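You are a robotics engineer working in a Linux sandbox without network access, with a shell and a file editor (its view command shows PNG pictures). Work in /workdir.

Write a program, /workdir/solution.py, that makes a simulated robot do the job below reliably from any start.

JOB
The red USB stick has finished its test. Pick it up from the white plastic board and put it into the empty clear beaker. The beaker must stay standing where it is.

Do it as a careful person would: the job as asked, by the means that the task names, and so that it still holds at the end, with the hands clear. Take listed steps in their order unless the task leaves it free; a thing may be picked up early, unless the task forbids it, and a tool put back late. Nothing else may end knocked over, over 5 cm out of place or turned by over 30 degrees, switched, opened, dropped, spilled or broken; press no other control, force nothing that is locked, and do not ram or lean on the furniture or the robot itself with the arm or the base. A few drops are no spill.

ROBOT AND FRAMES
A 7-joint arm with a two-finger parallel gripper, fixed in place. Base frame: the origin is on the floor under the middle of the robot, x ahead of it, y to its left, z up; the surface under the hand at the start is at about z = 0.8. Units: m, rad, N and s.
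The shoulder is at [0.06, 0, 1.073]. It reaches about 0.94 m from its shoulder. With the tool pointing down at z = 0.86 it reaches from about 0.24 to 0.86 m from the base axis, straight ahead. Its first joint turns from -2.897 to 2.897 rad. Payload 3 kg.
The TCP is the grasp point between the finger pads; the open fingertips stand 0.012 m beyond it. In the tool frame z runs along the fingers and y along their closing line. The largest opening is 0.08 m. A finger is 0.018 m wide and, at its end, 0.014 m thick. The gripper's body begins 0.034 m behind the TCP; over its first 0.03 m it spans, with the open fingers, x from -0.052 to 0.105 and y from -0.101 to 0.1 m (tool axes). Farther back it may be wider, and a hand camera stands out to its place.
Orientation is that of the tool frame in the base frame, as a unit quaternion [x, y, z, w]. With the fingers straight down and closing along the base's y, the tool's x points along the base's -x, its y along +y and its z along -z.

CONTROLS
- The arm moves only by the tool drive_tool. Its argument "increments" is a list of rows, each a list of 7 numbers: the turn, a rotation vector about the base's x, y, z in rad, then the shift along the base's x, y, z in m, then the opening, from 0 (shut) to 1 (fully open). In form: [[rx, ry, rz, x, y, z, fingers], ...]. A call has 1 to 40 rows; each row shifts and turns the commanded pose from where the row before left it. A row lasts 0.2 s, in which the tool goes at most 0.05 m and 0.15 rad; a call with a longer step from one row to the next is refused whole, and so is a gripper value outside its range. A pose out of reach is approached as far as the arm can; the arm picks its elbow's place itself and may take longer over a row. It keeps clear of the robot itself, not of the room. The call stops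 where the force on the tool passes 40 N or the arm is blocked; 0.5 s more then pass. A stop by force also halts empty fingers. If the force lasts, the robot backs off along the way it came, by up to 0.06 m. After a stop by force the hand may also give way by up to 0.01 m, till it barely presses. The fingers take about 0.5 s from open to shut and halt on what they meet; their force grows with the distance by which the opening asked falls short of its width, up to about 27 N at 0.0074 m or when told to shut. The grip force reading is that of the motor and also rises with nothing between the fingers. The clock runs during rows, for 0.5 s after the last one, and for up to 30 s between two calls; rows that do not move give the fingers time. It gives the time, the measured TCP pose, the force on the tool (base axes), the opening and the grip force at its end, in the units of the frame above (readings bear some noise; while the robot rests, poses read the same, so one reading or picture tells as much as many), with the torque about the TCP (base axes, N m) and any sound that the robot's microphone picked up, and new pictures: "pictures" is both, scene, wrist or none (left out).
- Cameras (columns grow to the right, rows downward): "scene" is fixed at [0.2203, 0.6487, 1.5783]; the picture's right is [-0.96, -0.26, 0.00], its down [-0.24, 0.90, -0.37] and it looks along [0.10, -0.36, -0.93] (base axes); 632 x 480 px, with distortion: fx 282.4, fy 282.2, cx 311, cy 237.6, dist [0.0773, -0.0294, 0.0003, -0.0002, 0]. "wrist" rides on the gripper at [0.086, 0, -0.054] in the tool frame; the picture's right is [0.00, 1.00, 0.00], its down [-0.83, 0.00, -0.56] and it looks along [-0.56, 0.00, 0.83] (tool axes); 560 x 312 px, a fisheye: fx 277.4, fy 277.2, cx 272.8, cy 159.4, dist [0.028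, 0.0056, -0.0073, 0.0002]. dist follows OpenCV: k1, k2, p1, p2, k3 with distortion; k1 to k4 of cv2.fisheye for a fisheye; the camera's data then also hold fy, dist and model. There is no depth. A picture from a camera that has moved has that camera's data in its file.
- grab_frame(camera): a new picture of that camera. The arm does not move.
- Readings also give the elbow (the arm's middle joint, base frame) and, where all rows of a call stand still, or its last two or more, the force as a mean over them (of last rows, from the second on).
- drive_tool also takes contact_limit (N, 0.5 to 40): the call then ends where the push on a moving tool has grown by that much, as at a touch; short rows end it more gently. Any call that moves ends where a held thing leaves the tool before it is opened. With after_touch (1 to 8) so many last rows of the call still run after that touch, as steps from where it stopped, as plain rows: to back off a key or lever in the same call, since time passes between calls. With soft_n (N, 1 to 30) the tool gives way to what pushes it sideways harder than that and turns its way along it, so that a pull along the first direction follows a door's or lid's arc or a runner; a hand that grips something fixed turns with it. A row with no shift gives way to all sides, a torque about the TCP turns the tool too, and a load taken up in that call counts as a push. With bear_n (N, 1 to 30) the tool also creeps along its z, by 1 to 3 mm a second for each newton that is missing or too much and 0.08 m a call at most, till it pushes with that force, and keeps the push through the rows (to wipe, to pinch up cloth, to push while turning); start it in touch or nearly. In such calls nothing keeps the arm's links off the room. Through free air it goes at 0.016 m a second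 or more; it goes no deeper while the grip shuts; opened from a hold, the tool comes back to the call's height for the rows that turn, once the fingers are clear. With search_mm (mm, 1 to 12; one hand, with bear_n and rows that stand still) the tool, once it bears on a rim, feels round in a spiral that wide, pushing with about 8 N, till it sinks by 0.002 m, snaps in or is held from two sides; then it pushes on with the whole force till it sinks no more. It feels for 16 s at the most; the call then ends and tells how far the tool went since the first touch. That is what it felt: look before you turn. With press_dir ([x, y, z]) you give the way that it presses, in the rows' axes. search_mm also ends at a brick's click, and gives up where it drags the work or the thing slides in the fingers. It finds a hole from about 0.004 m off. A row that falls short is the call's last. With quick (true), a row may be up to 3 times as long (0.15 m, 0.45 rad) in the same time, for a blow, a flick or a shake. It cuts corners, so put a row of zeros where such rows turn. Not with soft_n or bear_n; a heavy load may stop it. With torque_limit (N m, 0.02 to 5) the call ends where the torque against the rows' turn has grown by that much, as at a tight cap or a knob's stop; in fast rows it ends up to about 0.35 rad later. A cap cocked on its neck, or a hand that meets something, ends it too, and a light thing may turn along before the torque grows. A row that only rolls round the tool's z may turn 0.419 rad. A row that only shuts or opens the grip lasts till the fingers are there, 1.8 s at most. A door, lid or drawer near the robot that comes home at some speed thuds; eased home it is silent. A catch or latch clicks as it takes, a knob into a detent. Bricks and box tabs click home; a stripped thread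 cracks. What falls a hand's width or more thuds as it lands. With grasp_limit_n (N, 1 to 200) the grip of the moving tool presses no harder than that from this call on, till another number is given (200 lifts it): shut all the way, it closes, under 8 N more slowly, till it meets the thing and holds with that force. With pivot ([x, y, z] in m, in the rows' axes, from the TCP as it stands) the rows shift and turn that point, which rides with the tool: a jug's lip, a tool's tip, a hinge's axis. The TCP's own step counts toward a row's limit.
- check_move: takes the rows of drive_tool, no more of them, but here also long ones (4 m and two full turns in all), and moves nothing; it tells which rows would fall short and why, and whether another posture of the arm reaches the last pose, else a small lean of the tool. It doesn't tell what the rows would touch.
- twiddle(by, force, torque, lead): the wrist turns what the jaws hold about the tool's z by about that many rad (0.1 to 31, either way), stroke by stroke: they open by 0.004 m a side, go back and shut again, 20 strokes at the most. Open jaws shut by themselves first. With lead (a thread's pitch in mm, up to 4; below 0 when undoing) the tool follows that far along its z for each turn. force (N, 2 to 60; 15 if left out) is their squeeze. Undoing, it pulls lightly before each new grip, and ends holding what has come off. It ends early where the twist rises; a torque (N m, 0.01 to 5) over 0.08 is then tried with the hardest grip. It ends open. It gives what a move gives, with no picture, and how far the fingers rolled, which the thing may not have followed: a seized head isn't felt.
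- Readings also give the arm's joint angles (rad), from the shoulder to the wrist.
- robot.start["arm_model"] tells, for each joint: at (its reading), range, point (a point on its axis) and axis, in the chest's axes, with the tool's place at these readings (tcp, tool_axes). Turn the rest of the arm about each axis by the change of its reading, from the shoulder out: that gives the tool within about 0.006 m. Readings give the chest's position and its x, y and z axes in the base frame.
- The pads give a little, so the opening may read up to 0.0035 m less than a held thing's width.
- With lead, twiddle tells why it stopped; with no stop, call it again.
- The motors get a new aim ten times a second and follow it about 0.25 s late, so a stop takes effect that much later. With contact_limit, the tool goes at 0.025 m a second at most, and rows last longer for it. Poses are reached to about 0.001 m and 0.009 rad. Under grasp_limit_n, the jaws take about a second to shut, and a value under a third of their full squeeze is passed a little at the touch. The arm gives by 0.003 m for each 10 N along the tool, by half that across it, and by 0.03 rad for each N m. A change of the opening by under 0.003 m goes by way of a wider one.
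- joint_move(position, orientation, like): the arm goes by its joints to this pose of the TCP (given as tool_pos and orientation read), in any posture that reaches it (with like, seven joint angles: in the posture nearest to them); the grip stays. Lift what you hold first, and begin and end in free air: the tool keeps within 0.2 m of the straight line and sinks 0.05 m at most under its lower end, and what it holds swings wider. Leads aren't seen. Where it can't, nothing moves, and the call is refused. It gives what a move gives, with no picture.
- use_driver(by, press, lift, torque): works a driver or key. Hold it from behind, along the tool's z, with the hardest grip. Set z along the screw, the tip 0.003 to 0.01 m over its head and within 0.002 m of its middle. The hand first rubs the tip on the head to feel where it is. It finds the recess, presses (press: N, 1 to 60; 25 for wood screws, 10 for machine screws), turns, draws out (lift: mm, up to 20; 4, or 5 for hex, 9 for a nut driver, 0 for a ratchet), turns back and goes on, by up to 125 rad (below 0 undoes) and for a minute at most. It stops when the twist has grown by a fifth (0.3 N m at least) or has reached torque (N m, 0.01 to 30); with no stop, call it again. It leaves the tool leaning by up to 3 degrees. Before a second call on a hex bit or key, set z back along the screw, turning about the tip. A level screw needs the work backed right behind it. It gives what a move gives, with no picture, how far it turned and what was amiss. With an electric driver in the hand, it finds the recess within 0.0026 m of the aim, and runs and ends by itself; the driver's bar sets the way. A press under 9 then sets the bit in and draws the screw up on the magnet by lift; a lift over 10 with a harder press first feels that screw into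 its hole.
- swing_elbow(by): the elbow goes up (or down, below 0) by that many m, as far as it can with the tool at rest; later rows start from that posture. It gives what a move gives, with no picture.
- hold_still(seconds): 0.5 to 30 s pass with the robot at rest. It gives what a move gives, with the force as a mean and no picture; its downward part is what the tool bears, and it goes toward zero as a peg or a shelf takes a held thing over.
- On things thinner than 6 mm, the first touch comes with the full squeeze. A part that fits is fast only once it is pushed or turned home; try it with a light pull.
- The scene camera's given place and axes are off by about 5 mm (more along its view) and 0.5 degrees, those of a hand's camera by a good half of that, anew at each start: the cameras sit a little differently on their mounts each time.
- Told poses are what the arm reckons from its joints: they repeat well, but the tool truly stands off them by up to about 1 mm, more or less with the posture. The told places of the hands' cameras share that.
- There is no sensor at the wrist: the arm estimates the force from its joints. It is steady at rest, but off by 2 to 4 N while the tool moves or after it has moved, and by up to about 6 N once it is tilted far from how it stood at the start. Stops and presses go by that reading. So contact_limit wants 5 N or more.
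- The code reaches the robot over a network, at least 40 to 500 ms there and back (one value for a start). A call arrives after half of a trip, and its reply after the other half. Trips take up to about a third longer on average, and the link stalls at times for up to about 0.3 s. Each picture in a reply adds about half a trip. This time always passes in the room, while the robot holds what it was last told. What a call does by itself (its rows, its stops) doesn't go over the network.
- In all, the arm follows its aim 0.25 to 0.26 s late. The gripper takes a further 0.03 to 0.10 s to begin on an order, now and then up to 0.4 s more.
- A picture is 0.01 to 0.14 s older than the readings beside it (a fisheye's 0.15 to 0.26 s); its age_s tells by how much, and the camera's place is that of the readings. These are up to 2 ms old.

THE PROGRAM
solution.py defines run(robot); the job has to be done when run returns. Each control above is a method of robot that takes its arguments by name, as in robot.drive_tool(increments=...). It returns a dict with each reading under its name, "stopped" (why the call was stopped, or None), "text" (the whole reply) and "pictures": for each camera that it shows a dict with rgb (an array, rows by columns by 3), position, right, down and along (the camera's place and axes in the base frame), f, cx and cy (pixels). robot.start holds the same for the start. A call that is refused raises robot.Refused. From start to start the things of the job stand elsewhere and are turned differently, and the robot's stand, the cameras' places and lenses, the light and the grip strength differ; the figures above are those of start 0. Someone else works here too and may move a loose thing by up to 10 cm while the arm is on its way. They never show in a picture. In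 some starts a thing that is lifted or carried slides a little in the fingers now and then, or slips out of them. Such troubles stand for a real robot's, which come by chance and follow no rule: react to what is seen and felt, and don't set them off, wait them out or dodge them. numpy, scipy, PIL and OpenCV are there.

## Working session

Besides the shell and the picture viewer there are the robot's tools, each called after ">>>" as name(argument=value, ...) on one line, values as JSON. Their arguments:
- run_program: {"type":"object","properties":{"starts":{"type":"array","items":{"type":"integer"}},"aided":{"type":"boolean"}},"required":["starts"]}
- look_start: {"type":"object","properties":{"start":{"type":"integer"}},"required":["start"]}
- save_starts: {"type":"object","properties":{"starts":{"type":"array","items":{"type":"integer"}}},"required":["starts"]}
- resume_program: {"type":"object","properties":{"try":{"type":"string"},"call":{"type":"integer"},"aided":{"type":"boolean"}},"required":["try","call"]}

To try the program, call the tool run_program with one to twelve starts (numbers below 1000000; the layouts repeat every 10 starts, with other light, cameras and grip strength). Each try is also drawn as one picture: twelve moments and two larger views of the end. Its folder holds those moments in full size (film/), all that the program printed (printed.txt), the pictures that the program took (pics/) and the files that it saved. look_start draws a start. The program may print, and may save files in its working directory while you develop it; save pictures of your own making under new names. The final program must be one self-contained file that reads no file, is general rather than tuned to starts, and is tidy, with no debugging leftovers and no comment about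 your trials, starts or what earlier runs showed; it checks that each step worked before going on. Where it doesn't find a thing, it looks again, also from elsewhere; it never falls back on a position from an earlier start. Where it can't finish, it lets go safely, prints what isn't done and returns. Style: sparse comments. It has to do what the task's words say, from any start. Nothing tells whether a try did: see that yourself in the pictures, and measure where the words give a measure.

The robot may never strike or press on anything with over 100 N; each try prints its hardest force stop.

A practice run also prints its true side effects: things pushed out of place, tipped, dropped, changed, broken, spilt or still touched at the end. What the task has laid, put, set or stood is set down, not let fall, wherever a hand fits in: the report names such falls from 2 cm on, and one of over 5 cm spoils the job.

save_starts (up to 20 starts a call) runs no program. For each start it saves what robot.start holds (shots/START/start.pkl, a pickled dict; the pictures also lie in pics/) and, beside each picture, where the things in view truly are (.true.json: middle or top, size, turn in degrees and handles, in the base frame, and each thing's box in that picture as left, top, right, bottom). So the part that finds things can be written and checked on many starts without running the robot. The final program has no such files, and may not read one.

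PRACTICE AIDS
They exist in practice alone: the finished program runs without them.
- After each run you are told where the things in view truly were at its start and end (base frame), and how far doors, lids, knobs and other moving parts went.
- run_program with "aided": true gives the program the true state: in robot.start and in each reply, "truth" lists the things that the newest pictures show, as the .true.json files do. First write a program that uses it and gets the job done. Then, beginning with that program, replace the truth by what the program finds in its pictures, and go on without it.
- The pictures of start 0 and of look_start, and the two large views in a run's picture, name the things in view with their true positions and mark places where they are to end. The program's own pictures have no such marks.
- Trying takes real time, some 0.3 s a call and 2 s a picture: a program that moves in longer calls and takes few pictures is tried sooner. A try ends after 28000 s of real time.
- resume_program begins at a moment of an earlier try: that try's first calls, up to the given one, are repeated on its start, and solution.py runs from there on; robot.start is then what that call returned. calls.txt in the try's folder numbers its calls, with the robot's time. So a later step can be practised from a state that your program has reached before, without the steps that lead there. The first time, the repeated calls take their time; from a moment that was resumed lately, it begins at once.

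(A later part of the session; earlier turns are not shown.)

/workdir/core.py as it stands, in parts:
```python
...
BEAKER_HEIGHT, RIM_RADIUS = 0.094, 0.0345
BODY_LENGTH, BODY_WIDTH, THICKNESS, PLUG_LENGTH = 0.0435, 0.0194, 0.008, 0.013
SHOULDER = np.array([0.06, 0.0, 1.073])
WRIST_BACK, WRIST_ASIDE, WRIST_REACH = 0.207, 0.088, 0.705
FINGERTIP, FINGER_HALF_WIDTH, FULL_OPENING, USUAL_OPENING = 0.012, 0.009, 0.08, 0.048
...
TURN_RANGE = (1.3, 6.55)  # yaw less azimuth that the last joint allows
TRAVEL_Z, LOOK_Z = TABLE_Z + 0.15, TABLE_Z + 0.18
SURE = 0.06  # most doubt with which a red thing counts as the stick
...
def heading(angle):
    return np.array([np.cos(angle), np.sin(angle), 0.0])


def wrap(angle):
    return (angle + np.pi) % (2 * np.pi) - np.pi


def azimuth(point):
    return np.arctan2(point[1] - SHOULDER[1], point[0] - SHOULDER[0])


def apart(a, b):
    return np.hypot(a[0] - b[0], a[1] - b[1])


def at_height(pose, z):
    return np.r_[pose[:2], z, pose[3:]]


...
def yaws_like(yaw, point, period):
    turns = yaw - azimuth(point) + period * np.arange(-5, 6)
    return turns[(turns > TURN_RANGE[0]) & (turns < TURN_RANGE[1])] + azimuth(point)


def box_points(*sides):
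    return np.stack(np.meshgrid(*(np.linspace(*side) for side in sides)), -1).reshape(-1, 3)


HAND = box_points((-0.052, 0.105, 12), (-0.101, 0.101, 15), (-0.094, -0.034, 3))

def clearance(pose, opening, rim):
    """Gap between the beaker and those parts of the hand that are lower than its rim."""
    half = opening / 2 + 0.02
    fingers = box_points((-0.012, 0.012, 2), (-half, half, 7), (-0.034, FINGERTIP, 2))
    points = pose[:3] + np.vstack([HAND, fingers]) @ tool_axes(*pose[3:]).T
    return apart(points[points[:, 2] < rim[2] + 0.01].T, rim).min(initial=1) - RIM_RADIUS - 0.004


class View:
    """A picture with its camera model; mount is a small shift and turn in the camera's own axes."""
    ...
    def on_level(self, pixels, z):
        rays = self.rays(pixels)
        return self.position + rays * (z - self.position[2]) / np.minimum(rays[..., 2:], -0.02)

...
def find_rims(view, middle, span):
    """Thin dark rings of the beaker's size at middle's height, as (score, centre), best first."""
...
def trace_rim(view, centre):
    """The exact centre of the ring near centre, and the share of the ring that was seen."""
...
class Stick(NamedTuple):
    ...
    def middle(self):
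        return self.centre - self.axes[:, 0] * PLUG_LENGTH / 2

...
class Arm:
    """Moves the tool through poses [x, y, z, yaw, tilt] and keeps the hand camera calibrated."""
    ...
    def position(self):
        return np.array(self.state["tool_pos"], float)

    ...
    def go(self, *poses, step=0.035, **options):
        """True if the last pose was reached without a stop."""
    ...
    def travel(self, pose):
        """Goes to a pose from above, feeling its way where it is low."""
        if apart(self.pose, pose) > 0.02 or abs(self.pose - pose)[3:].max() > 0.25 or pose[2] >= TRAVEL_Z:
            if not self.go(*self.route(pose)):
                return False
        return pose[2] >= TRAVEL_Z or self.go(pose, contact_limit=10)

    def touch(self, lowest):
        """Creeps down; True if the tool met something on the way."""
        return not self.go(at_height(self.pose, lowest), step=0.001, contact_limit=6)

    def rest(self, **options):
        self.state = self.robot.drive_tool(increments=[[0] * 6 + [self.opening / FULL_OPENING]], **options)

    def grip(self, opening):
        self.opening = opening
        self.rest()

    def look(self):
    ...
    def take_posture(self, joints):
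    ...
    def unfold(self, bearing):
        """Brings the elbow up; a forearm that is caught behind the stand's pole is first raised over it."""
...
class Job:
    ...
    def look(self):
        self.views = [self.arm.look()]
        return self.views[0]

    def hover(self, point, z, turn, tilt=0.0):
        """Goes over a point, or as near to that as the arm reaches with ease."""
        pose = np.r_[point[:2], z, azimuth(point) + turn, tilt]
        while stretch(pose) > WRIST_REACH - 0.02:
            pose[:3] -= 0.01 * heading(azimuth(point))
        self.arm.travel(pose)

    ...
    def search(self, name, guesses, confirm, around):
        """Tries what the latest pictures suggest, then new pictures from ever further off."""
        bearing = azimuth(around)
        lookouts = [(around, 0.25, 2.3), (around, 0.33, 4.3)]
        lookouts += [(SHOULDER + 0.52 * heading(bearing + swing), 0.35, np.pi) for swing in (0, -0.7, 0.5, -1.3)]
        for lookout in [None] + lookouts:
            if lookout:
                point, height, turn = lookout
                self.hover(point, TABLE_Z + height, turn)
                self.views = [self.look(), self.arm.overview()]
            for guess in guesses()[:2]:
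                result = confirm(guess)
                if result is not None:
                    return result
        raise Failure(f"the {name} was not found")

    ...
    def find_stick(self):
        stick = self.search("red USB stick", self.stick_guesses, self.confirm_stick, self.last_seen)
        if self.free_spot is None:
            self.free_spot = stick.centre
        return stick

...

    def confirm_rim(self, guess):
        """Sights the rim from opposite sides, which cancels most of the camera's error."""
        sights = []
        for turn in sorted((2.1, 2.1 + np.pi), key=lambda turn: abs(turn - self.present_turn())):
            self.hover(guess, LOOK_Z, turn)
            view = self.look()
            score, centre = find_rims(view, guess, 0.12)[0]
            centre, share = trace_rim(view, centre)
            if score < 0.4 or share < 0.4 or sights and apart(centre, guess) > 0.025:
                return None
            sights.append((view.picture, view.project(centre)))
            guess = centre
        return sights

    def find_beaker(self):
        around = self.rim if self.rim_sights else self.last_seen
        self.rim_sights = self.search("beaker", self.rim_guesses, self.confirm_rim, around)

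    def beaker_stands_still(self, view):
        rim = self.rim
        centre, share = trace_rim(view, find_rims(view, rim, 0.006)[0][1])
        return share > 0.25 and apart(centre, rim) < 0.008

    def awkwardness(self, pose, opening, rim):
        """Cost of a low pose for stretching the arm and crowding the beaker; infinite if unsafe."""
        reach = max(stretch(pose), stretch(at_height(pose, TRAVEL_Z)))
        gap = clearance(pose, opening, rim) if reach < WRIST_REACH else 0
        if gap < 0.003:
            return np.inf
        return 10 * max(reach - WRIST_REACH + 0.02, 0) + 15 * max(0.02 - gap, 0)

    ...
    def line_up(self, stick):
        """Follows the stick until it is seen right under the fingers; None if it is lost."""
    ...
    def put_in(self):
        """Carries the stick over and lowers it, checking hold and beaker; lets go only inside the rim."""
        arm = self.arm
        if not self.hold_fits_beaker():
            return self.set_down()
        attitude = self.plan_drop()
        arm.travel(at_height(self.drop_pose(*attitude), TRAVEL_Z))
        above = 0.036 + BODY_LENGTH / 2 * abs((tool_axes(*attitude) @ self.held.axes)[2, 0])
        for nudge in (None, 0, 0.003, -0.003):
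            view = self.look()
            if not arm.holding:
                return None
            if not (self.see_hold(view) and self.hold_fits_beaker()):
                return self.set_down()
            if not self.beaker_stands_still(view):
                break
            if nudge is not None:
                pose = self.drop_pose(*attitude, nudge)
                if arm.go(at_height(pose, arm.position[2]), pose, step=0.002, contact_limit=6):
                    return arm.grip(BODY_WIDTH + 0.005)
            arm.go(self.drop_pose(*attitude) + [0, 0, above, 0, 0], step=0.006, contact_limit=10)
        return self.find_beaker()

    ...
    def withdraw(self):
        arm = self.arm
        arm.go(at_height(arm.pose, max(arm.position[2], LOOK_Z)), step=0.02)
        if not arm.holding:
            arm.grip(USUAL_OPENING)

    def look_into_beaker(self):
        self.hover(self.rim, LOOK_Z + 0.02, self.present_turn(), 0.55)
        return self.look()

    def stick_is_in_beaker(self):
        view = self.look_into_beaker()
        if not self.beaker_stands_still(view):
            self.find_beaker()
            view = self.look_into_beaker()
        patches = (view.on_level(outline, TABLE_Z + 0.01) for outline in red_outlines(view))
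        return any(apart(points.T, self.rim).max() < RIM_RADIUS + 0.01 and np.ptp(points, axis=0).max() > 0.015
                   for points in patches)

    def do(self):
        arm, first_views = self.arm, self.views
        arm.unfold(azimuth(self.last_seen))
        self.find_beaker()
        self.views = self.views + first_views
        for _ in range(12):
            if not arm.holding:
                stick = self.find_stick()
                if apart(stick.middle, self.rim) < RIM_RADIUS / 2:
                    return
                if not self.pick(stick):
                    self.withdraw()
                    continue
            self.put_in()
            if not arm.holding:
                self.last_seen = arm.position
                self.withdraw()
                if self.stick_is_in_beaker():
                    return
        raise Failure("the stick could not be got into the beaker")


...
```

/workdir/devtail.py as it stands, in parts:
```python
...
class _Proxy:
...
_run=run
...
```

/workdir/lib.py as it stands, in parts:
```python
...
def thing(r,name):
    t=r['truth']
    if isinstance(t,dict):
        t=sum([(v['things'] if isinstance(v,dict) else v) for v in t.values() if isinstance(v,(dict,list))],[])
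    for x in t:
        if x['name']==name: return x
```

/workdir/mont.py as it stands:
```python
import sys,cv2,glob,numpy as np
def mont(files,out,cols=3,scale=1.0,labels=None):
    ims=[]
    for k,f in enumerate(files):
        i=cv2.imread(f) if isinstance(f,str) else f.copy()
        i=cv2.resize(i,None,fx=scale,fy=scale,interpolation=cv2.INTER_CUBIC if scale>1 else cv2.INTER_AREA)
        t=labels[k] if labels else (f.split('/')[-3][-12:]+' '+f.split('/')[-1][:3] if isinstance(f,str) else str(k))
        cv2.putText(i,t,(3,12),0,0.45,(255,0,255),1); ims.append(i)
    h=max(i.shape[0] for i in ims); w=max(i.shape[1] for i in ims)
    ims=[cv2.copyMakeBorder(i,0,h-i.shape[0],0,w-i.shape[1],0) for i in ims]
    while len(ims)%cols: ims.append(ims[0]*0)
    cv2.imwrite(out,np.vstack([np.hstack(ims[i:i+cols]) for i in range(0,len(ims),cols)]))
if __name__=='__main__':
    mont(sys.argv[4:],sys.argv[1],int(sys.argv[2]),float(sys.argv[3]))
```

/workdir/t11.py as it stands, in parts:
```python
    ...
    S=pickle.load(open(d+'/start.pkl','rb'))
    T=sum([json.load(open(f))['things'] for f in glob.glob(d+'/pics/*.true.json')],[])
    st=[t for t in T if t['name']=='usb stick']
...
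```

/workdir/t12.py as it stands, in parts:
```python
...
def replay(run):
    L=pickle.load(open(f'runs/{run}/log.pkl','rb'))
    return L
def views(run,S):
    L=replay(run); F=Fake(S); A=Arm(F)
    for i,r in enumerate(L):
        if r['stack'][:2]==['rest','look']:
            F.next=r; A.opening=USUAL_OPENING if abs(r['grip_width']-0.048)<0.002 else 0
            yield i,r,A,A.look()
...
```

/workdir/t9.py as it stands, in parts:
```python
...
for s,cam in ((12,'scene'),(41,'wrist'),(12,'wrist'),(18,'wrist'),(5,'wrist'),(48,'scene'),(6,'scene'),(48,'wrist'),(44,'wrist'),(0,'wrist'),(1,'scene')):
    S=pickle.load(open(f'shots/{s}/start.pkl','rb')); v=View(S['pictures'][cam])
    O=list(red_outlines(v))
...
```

```bash
cd /workdir; python3 - <<'E'
s=open('core.py').read()
s=s.replace("HAND = box_points((-0.052, 0.105, 12), (-0.101, 0.101, 15), (-0.094, -0.034, 3))",
"""HAND = np.vstack([box_points((-0.032, 0.105, 11), (-0.101, 0.101, 15), (-0.034, -0.034, 1)),
                  box_points((-0.052, 0.105, 12), (-0.101, 0.101, 15), (-0.094, -0.054, 3))])""")
s=s.replace(".min(initial=1) - RIM_RADIUS - 0.004",".min(initial=1) - RIM_RADIUS")
s=s.replace("if gap < 0.003:","if gap < 0.004:").replace("15 * max(0.02 - gap, 0)","15 * max(0.025 - gap, 0)")
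s=s.replace("0.207, 0.088, 0.705","0.207, 0.088, 0.712")
open('core.py','w').write(s)
E
cat > scen.py <<'E'


# ---- staged situations ----
def stage(robot,P):
    job=Job(P); A=job.arm; A.unfold(azimuth(job.last_seen)); job.find_beaker()
    key=min(CASES,key=lambda k:apart(k,job.last_seen)); kind,dist,rel,tilt,skew=CASES[key]
    for _ in range(5):
        st=job.find_stick(); st=job.line_up(st)
        if not st: job.withdraw(); continue
        yaw=min(yaws_like(st.yaw+skew,st.centre,np.pi),key=lambda y:abs(y-azimuth(st.centre)-(5.6 if tilt>0 else 4)))
        pose=np.r_[st.middle[:2],0.813+FINGERTIP*np.cos(tilt)+0.009*abs(np.sin(tilt)),yaw,tilt]
        A.opening=0.08 if skew else 0.048
        A.travel(pose+[0,0,0.01,0,0]); A.touch(0.81); A.grip(0); print('staging grip',A.state['grip_width'])
        rim=job.rim; b=azimuth(st.centre); z=0.85
        if kind=='far': goal=np.r_[(SHOULDER+dist*heading(b))[:2],z,b+2*np.pi+rel,tilt]
        else:
            to=np.arctan2(*(st.centre-rim)[1::-1]) if kind=='near' else b-0.02
            p=rim+dist*heading(to) if kind=='near' else st.centre+dist*heading(b+np.pi/2+0.5)
            goal=np.r_[p[:2],z,yaws_like(to+rel,p,2*np.pi)[-1] if len(yaws_like(to+rel,p,2*np.pi)) else to+rel+2*np.pi,tilt]
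        A.go(at_height(A.pose,0.92),step=0.02); A.travel(at_height(goal,0.95))
        if not A.holding: job.withdraw(); continue
        if kind=='drop':
            A.go(np.r_[goal[:2],0.93,goal[3],1.0]); A.grip(0.048); A.go(at_height(goal,0.97)); break
        A.travel(goal); A.touch(0.80); A.grip(0.08 if skew else 0.03); job.withdraw(); break
    job.hover(SHOULDER+0.5*heading(1.2),1.15,np.pi)
    A.take_posture([1.2,-0.1,0,2.0,0,1.2,0]); A.rest(pictures='both'); t=_T['usb stick']
    print('=== STAGED',kind,t['centre'],t['yaw'],t['tilt'],'r %.3f d %.3f'%(apart(t['centre'],SHOULDER),apart(t['centre'],job.rim)),len(_LOG))
    return A.state
_print=print
def run(robot):
    global print
    P=_Proxy(robot)
    print=lambda *a,**k: _print(*a,**k) if str(a[0]).startswith(('===','staging')) else None
    try:
        S=stage(robot,P); print=_print
        P.start={**robot.start,**S}
        Arm.unfold=lambda s,b:None
        _run(P)
    finally: pickle.dump(_LOG,open('log.pkl','wb'))
L0,L1,L2,L3,L4,L5,L6,L7,L8,L9=(0.315,0.751),(0.289,0.735),(0.233,0.625),(0.254,0.52),(0.316,0.675),(0.289,0.694),(0.644,0.287),(0.226,0.671),(0.237,0.636),(0.662,0.266)
E
cat > cases.py <<'E'
CASES={L0:('far',0.885,0,0.6,0),L4:('far',0.87,0,0.6,0),L5:('far',0.86,0,0.6,np.pi/2),L3:('near',0.082,0,-0.25,0),L2:('near',0.085,0,-0.25,np.pi/2),L9:('near',0.135,0.8,0,0)}
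E
cat core.py devtail.py scen.py cases.py > solution.py; python3 -c "import solution"
```

```text
(no output)
```

>>> run_program(starts=[70,72,73,75,79], aided=true)

```text
start 70: the program ran to its end; ended at 156 s after 61 calls; force stops 0; side effects: none; picture: runs/012_start70/film.png
truly, at the start (base frame, m): usb stick middle [0.316, 0.751, 0.817], turned 91.0 degrees; lab beaker middle [0.045, 0.496, 0.847], turned 15.0 degrees; red test lead middle [0.361, 0.496, 0.803]; crimp pin middle [0.169, 0.403, 0.803], turned -157.0 degrees
truly, at the end (base frame, m): usb stick middle [0.047, 0.496, 0.808], turned 96.0 degrees; lab beaker middle [0.045, 0.496, 0.847], turned 15.0 degrees; crimp pin middle [0.169, 0.403, 0.803], turned -157.0 degrees; folded cardboard strip middle [-0.164, 0.743, 0.852], turned 47.0 degrees; red test lead middle [0.361, 0.496, 0.803]; white plastic board middle [0.252, 0.753, 0.806], turned 45.0 degrees
truly, parts that move: pendant reverse key slides from 0 (shut) to 2 (open) mm: -0 at the start, -0 to -0 on the way, -0 at the end; pendant stop key slides from 0 (shut) to 2 (open) mm: -0 at the start, -0 to -0 on the way, -0 at the end; pendant minus key slides from 0 (shut) to 2 (open) mm: -0 at the start, -0 to -0 on the way, -0 at the end; pendant run key slides from 0 (shut) to 2 (open) mm: -0 at the start, -0 to -0 on the way, -0 at the end; pendant power key slides from 0 (shut) to 2 (open) mm: -0 at the start, -0 to -0 on the way, -0 at the end; emergency stop button slides from 0 (shut) to 5 (open) mm: 0 at the start, 0 to 0 on the way, 0 at the end; pendant plus key slides from 0 (shut) to 2 (open) mm: -0 at the start, -0 to -0 on the way, -0 at the end
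staging grip 0.0188
=== STAGED far [0.314, 0.75, 0.817] 93.0 0 r 0.792 d 0.369 34
pick True t 138.3 w 0.0187 z 0.8251 match 0.95 rimerr [-0.1, -0.7, -1.0]
 hold z0.926 True mid [1.5, -0.0, 8.6] pitch -0 true [1.6, -0.2, 8.0] 0 off [0.5, -0.0]
in beaker True t 155.9
Done: the red USB stick lies in the beaker.

start 72: the program ran to its end; ended at 371 s after 168 calls; force stops 0; side effects: none; picture: runs/012_start72/film.png
truly, at the start (base frame, m): usb stick middle [0.233, 0.625, 0.817], turned -167.0 degrees; lab beaker middle [0.017, 0.519, 0.847], turned 53.0 degrees; folded cardboard strip middle [-0.129, 0.636, 0.852], turned 48.0 degrees
truly, at the end (base frame, m): usb stick middle [0.017, 0.519, 0.808], turned 169.0 degrees; lab beaker middle [0.018, 0.519, 0.847], turned 53.0 degrees; folded cardboard strip middle [-0.129, 0.636, 0.852], turned 48.0 degrees; crimp pin middle [0.204, 0.297, 0.803], turned -157.0 degrees; white plastic board middle [0.287, 0.65, 0.806], turned 44.0 degrees; red test lead middle [0.396, 0.39, 0.803]
truly, parts that move: pendant reverse key slides from 0 (shut) to 2 (open) mm: -0 at the start, -0 to -0 on the way, -0 at the end; pendant run key slides from 0 (shut) to 2 (open) mm: -0 at the start, -0 to -0 on the way, -0 at the end; pendant stop key slides from 0 (shut) to 2 (open) mm: -0 at the start, -0 to -0 on the way, -0 at the end; pendant power key slides from 0 (shut) to 2 (open) mm: -0 at the start, -0 to -0 on the way, -0 at the end; emergency stop button slides from 0 (shut) to 5 (open) mm: 0 at the start, 0 to 0 on the way, 0 at the end; pendant minus key slides from 0 (shut) to 2 (open) mm: -0 at the start, -0 to -0 on the way, -0 at the end; pendant plus key slides from 0 (shut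) to 2 (open) mm: -0 at the start, -0 to -0 on the way, -0 at the end
staging grip 0.0561
=== STAGED near [0.092, 0.563, 0.804] -60.0 0 r 0.564 d 0.085 42
 see z0.970 [4.7, 0.3, 5.7] 0
plan r0.56 turn 4.8 skew 1.05 tilt -0.25 shift 2 gap 0.01
pick False t 140.6 w 0.0  match 0.89 rimerr [0.2, -0.3, -0.6]
 see z0.970 [1.7, 0.1, 5.6] 0
plan r0.56 turn 5.0 skew 1.31 tilt -0.25 shift 2 gap 0.01
pick True t 165.3 w 0.0558 z 0.8160 match 0.93 rimerr [0.2, -0.3, -0.9]
 set down
in beaker False t 186.8
plan r0.56 turn 5.1 skew 1.31 tilt 0.00 shift 2 gap 0.00
plan r0.56 turn 5.1 skew 1.31 tilt -0.25 shift 2 gap 0.02
pick False t 205.1 w 0.0  match 0.93 rimerr [0.2, -0.3, -0.9]
plan r0.56 turn 4.8 skew 1.05 tilt -0.25 shift 2 gap 0.01
pick False t 226.7 w 0.0  match 0.93 rimerr [0.2, -0.3, -0.9]
 see z0.970 [2.3, 0.1, 5.4] -1
plan r0.56 turn 5.6 skew -1.31 tilt -0.25 shift 2 gap 0.01
pick True t 254.2 w 0.0561 z 0.8142 match 0.94 rimerr [0.2, -0.2, -1.1]
 set down
in beaker False t 278.2
plan r0.56 turn 5.8 skew -0.52 tilt -0.25 shift 2 gap 0.00
pick True t 302.2 w 0.0183 z 0.8142 match 0.94 rimerr [0.2, -0.2, -1.1]
 set down
in beaker False t 329.3
plan r0.56 turn 5.1 skew 0.00 tilt -0.25 shift -8 gap 0.01
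pick True t 352.0 w 0.0186 z 0.8139 match 0.94 rimerr [0.2, -0.2, -1.1]
 hold z0.930 True mid [-4.6, 0.2, 10.1] pitch 14 true [-6.6, 0.2, 11.5] 15 off [-2.3, -0.1]
in beaker True t 370.9
Done: the red USB stick lies in the beaker.

start 73: the program ran to its end; ended at 132 s after 54 calls; force stops 0; side effects: none; picture: runs/012_start73/film.png
truly, at the start (base frame, m): usb stick middle [0.254, 0.52, 0.817], turned -73.0 degrees; lab beaker middle [0.109, 0.445, 0.847], turned 159.0 degrees; red test lead middle [0.361, 0.425, 0.803]
truly, at the end (base frame, m): usb stick middle [0.107, 0.445, 0.808], turned 23.0 degrees; lab beaker middle [0.108, 0.444, 0.847], turned 160.0 degrees; crimp pin middle [0.169, 0.332, 0.803], turned -157.0 degrees; red test lead middle [0.361, 0.425, 0.803]; white plastic board middle [0.251, 0.682, 0.806], turned 45.0 degrees; folded cardboard strip middle [-0.164, 0.672, 0.852], turned 48.0 degrees
truly, parts that move: pendant reverse key slides from 0 (shut) to 2 (open) mm: -0 at the start, -0 to -0 on the way, -0 at the end; pendant stop key slides from 0 (shut) to 2 (open) mm: -0 at the start, -0 to -0 on the way, -0 at the end; pendant minus key slides from 0 (shut) to 2 (open) mm: -0 at the start, -0 to -0 on the way, -0 at the end; pendant power key slides from 0 (shut) to 2 (open) mm: -0 at the start, -0 to -0 on the way, -0 at the end; pendant run key slides from 0 (shut) to 2 (open) mm: -0 at the start, -0 to -0 on the way, -0 at the end; emergency stop button slides from 0 (shut) to 5 (open) mm: 0 at the start, 0 to 0 on the way, 0 at the end; pendant plus key slides from 0 (shut) to 2 (open) mm: -0 at the start, -0 to -0 on the way, -0 at the end
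staging grip 0.0189
=== STAGED near [0.181, 0.479, 0.804] 24.0 0 r 0.494 d 0.081 28
plan r0.50 turn 5.4 skew 0.00 tilt -0.25 shift 2 gap 0.01
pick True t 111.7 w 0.0189 z 0.8144 match 0.94 rimerr [0.1, -0.4, -1.5]
 hold z0.931 True mid [5.8, 0.2, 9.8] pitch -12 true [4.0, 0.1, 10.9] 12 off [-2.6, 0.7]
in beaker True t 131.6
Done: the red USB stick lies in the beaker.

start 75: the program ran to its end; ended at 141 s after 57 calls; force stops 0; side effects: none; picture: runs/012_start75/film.png
truly, at the start (base frame, m): usb stick middle [0.288, 0.694, 0.817], turned -15.0 degrees; lab beaker middle [-0.011, 0.504, 0.847], turned 7.0 degrees; red test lead middle [0.361, 0.425, 0.803]; crimp pin middle [0.169, 0.332, 0.803], turned -157.0 degrees; white plastic board middle [0.251, 0.682, 0.806], turned 45.0 degrees; camera target plate middle [0.445, 0.68, 0.813], turned 44.0 degrees
truly, at the end (base frame, m): usb stick middle [-0.01, 0.502, 0.808], turned 4.0 degrees; lab beaker middle [-0.011, 0.504, 0.847], turned 7.0 degrees; folded cardboard strip middle [-0.164, 0.672, 0.852], turned 48.0 degrees; crimp pin middle [0.169, 0.332, 0.803], turned -157.0 degrees; white plastic board middle [0.251, 0.682, 0.806], turned 45.0 degrees; red test lead middle [0.361, 0.425, 0.803]
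truly, parts that move: pendant reverse key slides from 0 (shut) to 2 (open) mm: -0 at the start, -0 to -0 on the way, -0 at the end; emergency stop button slides from 0 (shut) to 5 (open) mm: 0 at the start, 0 to 0 on the way, 0 at the end; pendant minus key slides from 0 (shut) to 2 (open) mm: -0 at the start, -0 to -0 on the way, -0 at the end; pendant stop key slides from 0 (shut) to 2 (open) mm: -0 at the start, -0 to -0 on the way, -0 at the end; pendant run key slides from 0 (shut) to 2 (open) mm: -0 at the start, -0 to -0 on the way, -0 at the end; pendant power key slides from 0 (shut) to 2 (open) mm: -0 at the start, -0 to -0 on the way, -0 at the end; pendant plus key slides from 0 (shut) to 2 (open) mm: -0 at the start, -0 to -0 on the way, -0 at the end
staging grip 0.0562
=== STAGED far [0.337, 0.815, 0.817] -18.0 0 r 0.861 d 0.465 30
plan r0.86 turn 5.5 skew 0.79 tilt 0.60 shift 2 gap 0.32
pick True t 120.1 w 0.0189 z 0.8277 match 0.94 rimerr [-0.2, 0.1, -0.4]
 hold z0.938 True mid [4.7, -0.0, 16.0] pitch 37 true [5.0, 0.2, 16.9] 43 off [0.4, -0.7]
in beaker True t 140.8
Done: the red USB stick lies in the beaker.

start 79: the program ran to its end; ended at 124 s after 55 calls; force stops 0; side effects: none; picture: runs/012_start79/film.png
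truly, at the start (base frame, m): usb stick middle [0.662, 0.266, 0.817], turned -101.0 degrees; lab beaker middle [0.389, 0.416, 0.847], turned 31.0 degrees; crimp pin middle [0.354, 0.115, 0.803], turned 158.0 degrees; red test lead middle [0.556, 0.045, 0.803]
truly, at the end (base frame, m): usb stick middle [0.392, 0.418, 0.808], turned 14.0 degrees; lab beaker middle [0.39, 0.416, 0.847], turned 31.0 degrees; folded cardboard strip middle [0.359, 0.591, 0.852], turned 3.0 degrees; white plastic board middle [0.66, 0.305, 0.806], turned 0.0 degrees; crimp pin middle [0.354, 0.115, 0.803], turned 158.0 degrees
truly, parts that move: emergency stop button slides from 0 (shut) to 5 (open) mm: 0 at the start, 0 to 0 on the way, 0 at the end; pendant reverse key slides from 0 (shut) to 2 (open) mm: -0 at the start, -0 to -0 on the way, -0 at the end; pendant stop key slides from 0 (shut) to 2 (open) mm: -0 at the start, -0 to -0 on the way, -0 at the end; pendant minus key slides from 0 (shut) to 2 (open) mm: -0 at the start, -0 to -0 on the way, -0 at the end; pendant run key slides from 0 (shut) to 2 (open) mm: -0 at the start, -0 to -0 on the way, -0 at the end; pendant power key slides from 0 (shut) to 2 (open) mm: -0 at the start, -0 to -0 on the way, -0 at the end; pendant plus key slides from 0 (shut) to 2 (open) mm: -0 at the start, -0 to -0 on the way, -0 at the end
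staging grip 0.0186
=== STAGED near [0.509, 0.349, 0.817] 16.0 0 r 0.569 d 0.136 28
plan r0.57 turn 5.9 skew 0.00 tilt 0.00 shift 2 gap 0.01
pick True t 106.3 w 0.0187 z 0.8251 match 0.92 rimerr [0.1, -0.2, -0.6]
 hold z0.926 True mid [-1.8, 0.0, 9.8] pitch 2 true [-2.8, -0.1, 10.0] 0 off [-0.7, -0.2]
in beaker True t 123.6
Done: the red USB stick lies in the beaker.
```

```bash
cd /workdir; cat > t15.py <<'E'
from t12 import *
import json
out={}
for run in sorted(glob.glob('runs/009*')+glob.glob('runs/01[02]*')):
    run=run[5:]; L=replay(run); S=[r for r in L if r['stack'][:2]==['rest','look']][0]
    for i,r,A,v in views(run,S):
        b=thing(r,'lab beaker')
        if not b: continue
        rim=np.r_[(np.array(b['centre'])+0.002*heading(np.radians(b['yaw'])))[:2],0.8942]
        key=None
        if r['stack'][3:4]==['put_in']: key='put %.2f'%round(A.position[2]/0.03*1)
        if 'look_into_beaker' in r['stack']: key='into'
        if 'confirm_rim' in r['stack']: key='confirm'
        if key:
            sc,c=find_rims(v,rim,0.006)[0]; c,sh=trace_rim(v,c)
            fs=[]
            for a in range(6):
                f=rim+0.05*heading(a); s2,c2=find_rims(v,f,0.006)[0]; c2,h2=trace_rim(v,c2); fs.append((s2,h2))
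            out.setdefault(key,[]).append((sc,sh,apart(c,rim)*1000,*np.max(fs,0)))
for k,v in out.items(): print(k,len(v),'min',np.min(v,0).round(2),'med',np.median(v,0).round(2),'max',np.max(v,0).round(2))
E=[]
for d in sorted(glob.glob('shots/*')):
    S=pickle.load(open(d+'/start.pkl','rb')); v=View(S['pictures']['scene'])
    s=[t for t in sum([json.load(open(f))['things'] for f in glob.glob(d+'/pics/*.true.json')],[]) if t['name']=='usb stick'][0]['centre']
    p=v.on_level(v.centre,0.8); E.append((wrap(azimuth(v.position)-azimuth(s)),wrap(azimuth(p)-azimuth(s)),apart(p,s),azimuth(p)))
print(np.min(E,0).round(2),np.max(E,0).round(2))
E
python3 t15.py
```

```text
confirm 54 min [ 0.5   0.67  0.03 -0.    0.  ] med [0.91 0.89 0.64 0.06 0.14] max [1.   0.98 2.94 0.14 0.23]
put 32.00 29 min [ 0.52  0.62  0.1  -0.02  0.08] med [0.78 0.78 0.61 0.09 0.17] max [0.86 0.85 1.75 0.22 0.26]
put 31.00 21 min [0.41 0.53 0.25 0.01 0.08] med [0.59 0.65 0.7  0.09 0.18] max [0.72 0.75 2.01 0.19 0.25]
put 30.00 3 min [0.41 0.46 0.29 0.08 0.18] med [0.44 0.48 1.86 0.17 0.22] max [0.53 0.49 2.23 0.17 0.31]
into 17 min [0.82 0.7  0.13 0.03 0.1 ] med [0.94 0.83 0.79 0.09 0.16] max [0.99 0.95 1.79 0.15 0.27]
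[-2.04 -0.75  0.07 -0.06] [1.13 1.42 3.22 2.17]
```

```bash
cd /workdir; python3 - <<'E'
s=open('core.py').read()
s=s.replace('''        centre, share = trace_rim(view, find_rims(view, rim, 0.006)[0][1])
        return share > 0.25 and apart(centre, rim) < 0.008
''','''        score, centre = find_rims(view, rim, 0.006)[0]
        centre, share = trace_rim(view, centre)
        return min(score, share) > 0.25 and apart(centre, rim) < 0.006
''')
s=s.replace('''                if arm.go(at_height(pose, arm.position[2]), pose, step=0.002, contact_limit=6):
                    return arm.grip(BODY_WIDTH + 0.005)
''','''                inside = arm.go(at_height(pose, arm.position[2]), pose, step=0.002, contact_limit=6)
                if inside and self.beaker_stands_still(self.look()):
                    return arm.grip(BODY_WIDTH + 0.005)
''')
s=s.replace('''        return any(apart(points.T, self.rim).max() < RIM_RADIUS + 0.01 and np.ptp(points, axis=0).max() > 0.015
                   for points in patches)''','''        return any(apart(points.mean(0), self.rim) < 0.025 and 0.015 < np.ptp(points, axis=0).max() < 0.06
                   for points in patches)''')
s=s.replace("arm.unfold(azimuth(self.last_seen))","arm.unfold(min(azimuth(self.last_seen), LAST_BEARING))")
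s=s.replace("TRAVEL_Z, LOOK_Z =","LAST_BEARING = 1.7  # farther round stands the pole\nTRAVEL_Z, LOOK_Z =")
s=s.replace('''        lookouts += [(SHOULDER + 0.52 * heading(bearing + swing), 0.35, np.pi) for swing in (0, -0.7, 0.5, -1.3)]
''','''        lookouts += [(SHOULDER + 0.52 * heading(min(bearing + swing, LAST_BEARING)), 0.35, np.pi)
                     for swing in (0, -0.7, 0.7, -1.4, 1.4)]
''')
open('core.py','w').write(s)
E
cat > blind.py <<'E'

_r2=run
def run(robot):
    for p in robot.start['pictures'].values(): p['rgb']=p['rgb']*0+60
    Arm.overview=lambda s: View({**robot.start['pictures']['scene']})
    _r2(robot)
E
cat core.py devtail.py blind.py > solution.py; python3 -c "import solution"
```

```text
(no output)
```

>>> run_program(starts=[48,42,76,9], aided=true)

```text
start 48: the program ran to its end; ended at 86 s after 42 calls; force stops 0; side effects: none; picture: runs/013_start48/film.png
truly, at the start (base frame, m): usb stick middle [0.237, 0.636, 0.817], turned -46.0 degrees; lab beaker middle [-0.003, 0.664, 0.847], turned 140.0 degrees
truly, at the end (base frame, m): usb stick middle [-0.005, 0.662, 0.808], turned -38.0 degrees; lab beaker middle [-0.003, 0.663, 0.847], turned 139.0 degrees; folded cardboard strip middle [-0.164, 0.743, 0.852], turned 48.0 degrees; white plastic board middle [0.251, 0.753, 0.806], turned 45.0 degrees; crimp pin middle [0.169, 0.403, 0.803], turned -157.0 degrees; red test lead middle [0.361, 0.496, 0.803]
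truly, parts that move: pendant reverse key slides from 0 (shut) to 2 (open) mm: -0 at the start, -0 to -0 on the way, -0 at the end; pendant stop key slides from 0 (shut) to 2 (open) mm: -0 at the start, -0 to -0 on the way, -0 at the end; pendant minus key slides from 0 (shut) to 2 (open) mm: -0 at the start, -0 to -0 on the way, -0 at the end; pendant run key slides from 0 (shut) to 2 (open) mm: -0 at the start, -0 to -0 on the way, -0 at the end; pendant power key slides from 0 (shut) to 2 (open) mm: -0 at the start, -0 to -0 on the way, -0 at the end; emergency stop button slides from 0 (shut) to 5 (open) mm: 0 at the start, 0 to 0 on the way, 0 at the end; pendant plus key slides from 0 (shut) to 2 (open) mm: -0 at the start, -0 to -0 on the way, -0 at the end
plan r0.66 turn 4.2 skew 0.00 tilt 0.00 shift 2 gap 0.11
pick True t 67.1 w 0.019 z 0.8252 match 0.94 rimerr [-0.2, -1.2, -0.6]
 hold z0.926 True mid [-2.4, 0.0, 7.9] pitch 0 true [-2.8, 0.2, 7.9] 0 off [0.6, 1.2]
in beaker True t 85.5
Done: the red USB stick lies in the beaker.

start 42: the program ran to its end; ended at 88 s after 38 calls; force stops 0; side effects: none; picture: runs/013_start42/film.png
truly, at the start (base frame, m): usb stick middle [0.233, 0.625, 0.817], turned -167.0 degrees; lab beaker middle [0.017, 0.519, 0.847], turned 53.0 degrees
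truly, at the end (base frame, m): usb stick middle [0.018, 0.52, 0.808], turned -166.0 degrees; lab beaker middle [0.017, 0.519, 0.847], turned 53.0 degrees; folded cardboard strip middle [-0.129, 0.636, 0.852], turned 48.0 degrees; crimp pin middle [0.204, 0.297, 0.803], turned -157.0 degrees; white plastic board middle [0.287, 0.647, 0.806], turned 45.0 degrees; red test lead middle [0.396, 0.39, 0.803]
truly, parts that move: pendant minus key slides from 0 (shut) to 2 (open) mm: -0 at the start, -0 to -0 on the way, -0 at the end; emergency stop button slides from 0 (shut) to 5 (open) mm: 0 at the start, 0 to 0 on the way, 0 at the end; pendant reverse key slides from 0 (shut) to 2 (open) mm: -0 at the start, -0 to -0 on the way, -0 at the end; pendant run key slides from 0 (shut) to 2 (open) mm: -0 at the start, -0 to -0 on the way, -0 at the end; pendant stop key slides from 0 (shut) to 2 (open) mm: -0 at the start, -0 to -0 on the way, -0 at the end; pendant plus key slides from 0 (shut) to 2 (open) mm: -0 at the start, -0 to -0 on the way, -0 at the end; pendant power key slides from 0 (shut) to 2 (open) mm: -0 at the start, -0 to -0 on the way, -0 at the end
plan r0.65 turn 2.1 skew 0.00 tilt 0.00 shift 2 gap 0.09
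pick True t 66.3 w 0.0186 z 0.8256 match 0.95 rimerr [0.1, -0.5, -1.2]
 hold z0.925 True mid [-2.9, 0.0, 8.5] pitch -0 true [-2.9, 0.0, 7.7] 0 off [0.3, -0.5]
in beaker True t 87.6
Done: the red USB stick lies in the beaker.

start 76: the program ran to its end; ended at 100 s after 57 calls; force stops 0; side effects: none; picture: runs/013_start76/film.png
truly, at the start (base frame, m): usb stick middle [0.644, 0.287, 0.817], turned -37.0 degrees; lab beaker middle [0.363, 0.458, 0.847], turned -101.0 degrees
truly, at the end (base frame, m): usb stick middle [0.361, 0.456, 0.808], turned -63.0 degrees; lab beaker middle [0.364, 0.457, 0.847], turned -101.0 degrees; folded cardboard strip middle [0.359, 0.641, 0.852], turned 3.0 degrees; crimp pin middle [0.354, 0.165, 0.803], turned 158.0 degrees; white plastic board middle [0.66, 0.355, 0.806], turned 0.0 degrees
truly, parts that move: pendant reverse key slides from 0 (shut) to 2 (open) mm: -0 at the start, -0 to -0 on the way, -0 at the end; pendant stop key slides from 0 (shut) to 2 (open) mm: -0 at the start, -0 to -0 on the way, -0 at the end; pendant power key slides from 0 (shut) to 2 (open) mm: -0 at the start, -0 to -0 on the way, -0 at the end; pendant minus key slides from 0 (shut) to 2 (open) mm: -0 at the start, -0 to -0 on the way, -0 at the end; pendant run key slides from 0 (shut) to 2 (open) mm: -0 at the start, -0 to -0 on the way, -0 at the end; emergency stop button slides from 0 (shut) to 5 (open) mm: 0 at the start, 0 to 0 on the way, 0 at the end; pendant plus key slides from 0 (shut) to 2 (open) mm: -0 at the start, -0 to -0 on the way, -0 at the end
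plan r0.65 turn 2.0 skew 0.00 tilt 0.00 shift 2 gap 0.19
 STOP 25 ['go', 'pick', '_run_code'] stopped in row 7: the held thing left the too [0.645, 0.284, 0.95] [-1.3, 2.5, 0.1]
pick False t 54.1 w 0.0  match 0.94 rimerr [-0.0, 0.2, -1.0]
 see z0.868 [5.6, -10.9, -15.3] 4
plan r0.62 turn 2.2 skew 0.00 tilt 0.00 shift 2 gap 0.22
pick True t 82.3 w 0.0187 z 0.8244 match 0.94 rimerr [-0.0, 0.2, -1.3]
 hold z0.925 True mid [2.2, 0.2, 8.7] pitch 0 true [2.8, 0.6, 8.1] 0 off [0.3, 1.0]
in beaker True t 100.2
Done: the red USB stick lies in the beaker.

start 9: the program ran to its end; ended at 80 s after 37 calls; force stops 0; side effects: none; picture: runs/013_start9/film.png
truly, at the start (base frame, m): usb stick middle [0.662, 0.266, 0.817], turned -101.0 degrees; lab beaker middle [0.389, 0.416, 0.847], turned 31.0 degrees; red test lead middle [0.556, 0.045, 0.803]; crimp pin middle [0.354, 0.115, 0.803], turned 158.0 degrees; white plastic board middle [0.66, 0.305, 0.806], turned 0.0 degrees
truly, at the end (base frame, m): usb stick middle [0.391, 0.417, 0.808], turned -101.0 degrees; lab beaker middle [0.389, 0.416, 0.847], turned 31.0 degrees; folded cardboard strip middle [0.359, 0.591, 0.852], turned 3.0 degrees; white plastic board middle [0.66, 0.304, 0.806], turned 0.0 degrees; crimp pin middle [0.354, 0.115, 0.803], turned 158.0 degrees
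truly, parts that move: pendant reverse key slides from 0 (shut) to 2 (open) mm: -0 at the start, -0 to -0 on the way, -0 at the end; pendant minus key slides from 0 (shut) to 2 (open) mm: -0 at the start, -0 to -0 on the way, -0 at the end; pendant stop key slides from 0 (shut) to 2 (open) mm: -0 at the start, -0 to -0 on the way, -0 at the end; pendant run key slides from 0 (shut) to 2 (open) mm: -0 at the start, -0 to -0 on the way, -0 at the end; pendant power key slides from 0 (shut) to 2 (open) mm: -0 at the start, -0 to -0 on the way, -0 at the end; emergency stop button slides from 0 (shut) to 5 (open) mm: 0 at the start, 0 to 0 on the way, 0 at the end; pendant plus key slides from 0 (shut) to 2 (open) mm: -0 at the start, -0 to -0 on the way, -0 at the end
plan r0.66 turn 4.1 skew 0.00 tilt 0.00 shift 2 gap 0.17
pick True t 60.8 w 0.0186 z 0.8252 match 0.94 rimerr [-0.6, -0.2, -1.2]
 hold z0.925 True mid [-0.9, -0.1, 8.3] pitch -0 true [-0.8, -0.5, 8.2] 0 off [0.2, 0.7]
in beaker True t 80.3
Done: the red USB stick lies in the beaker.
```

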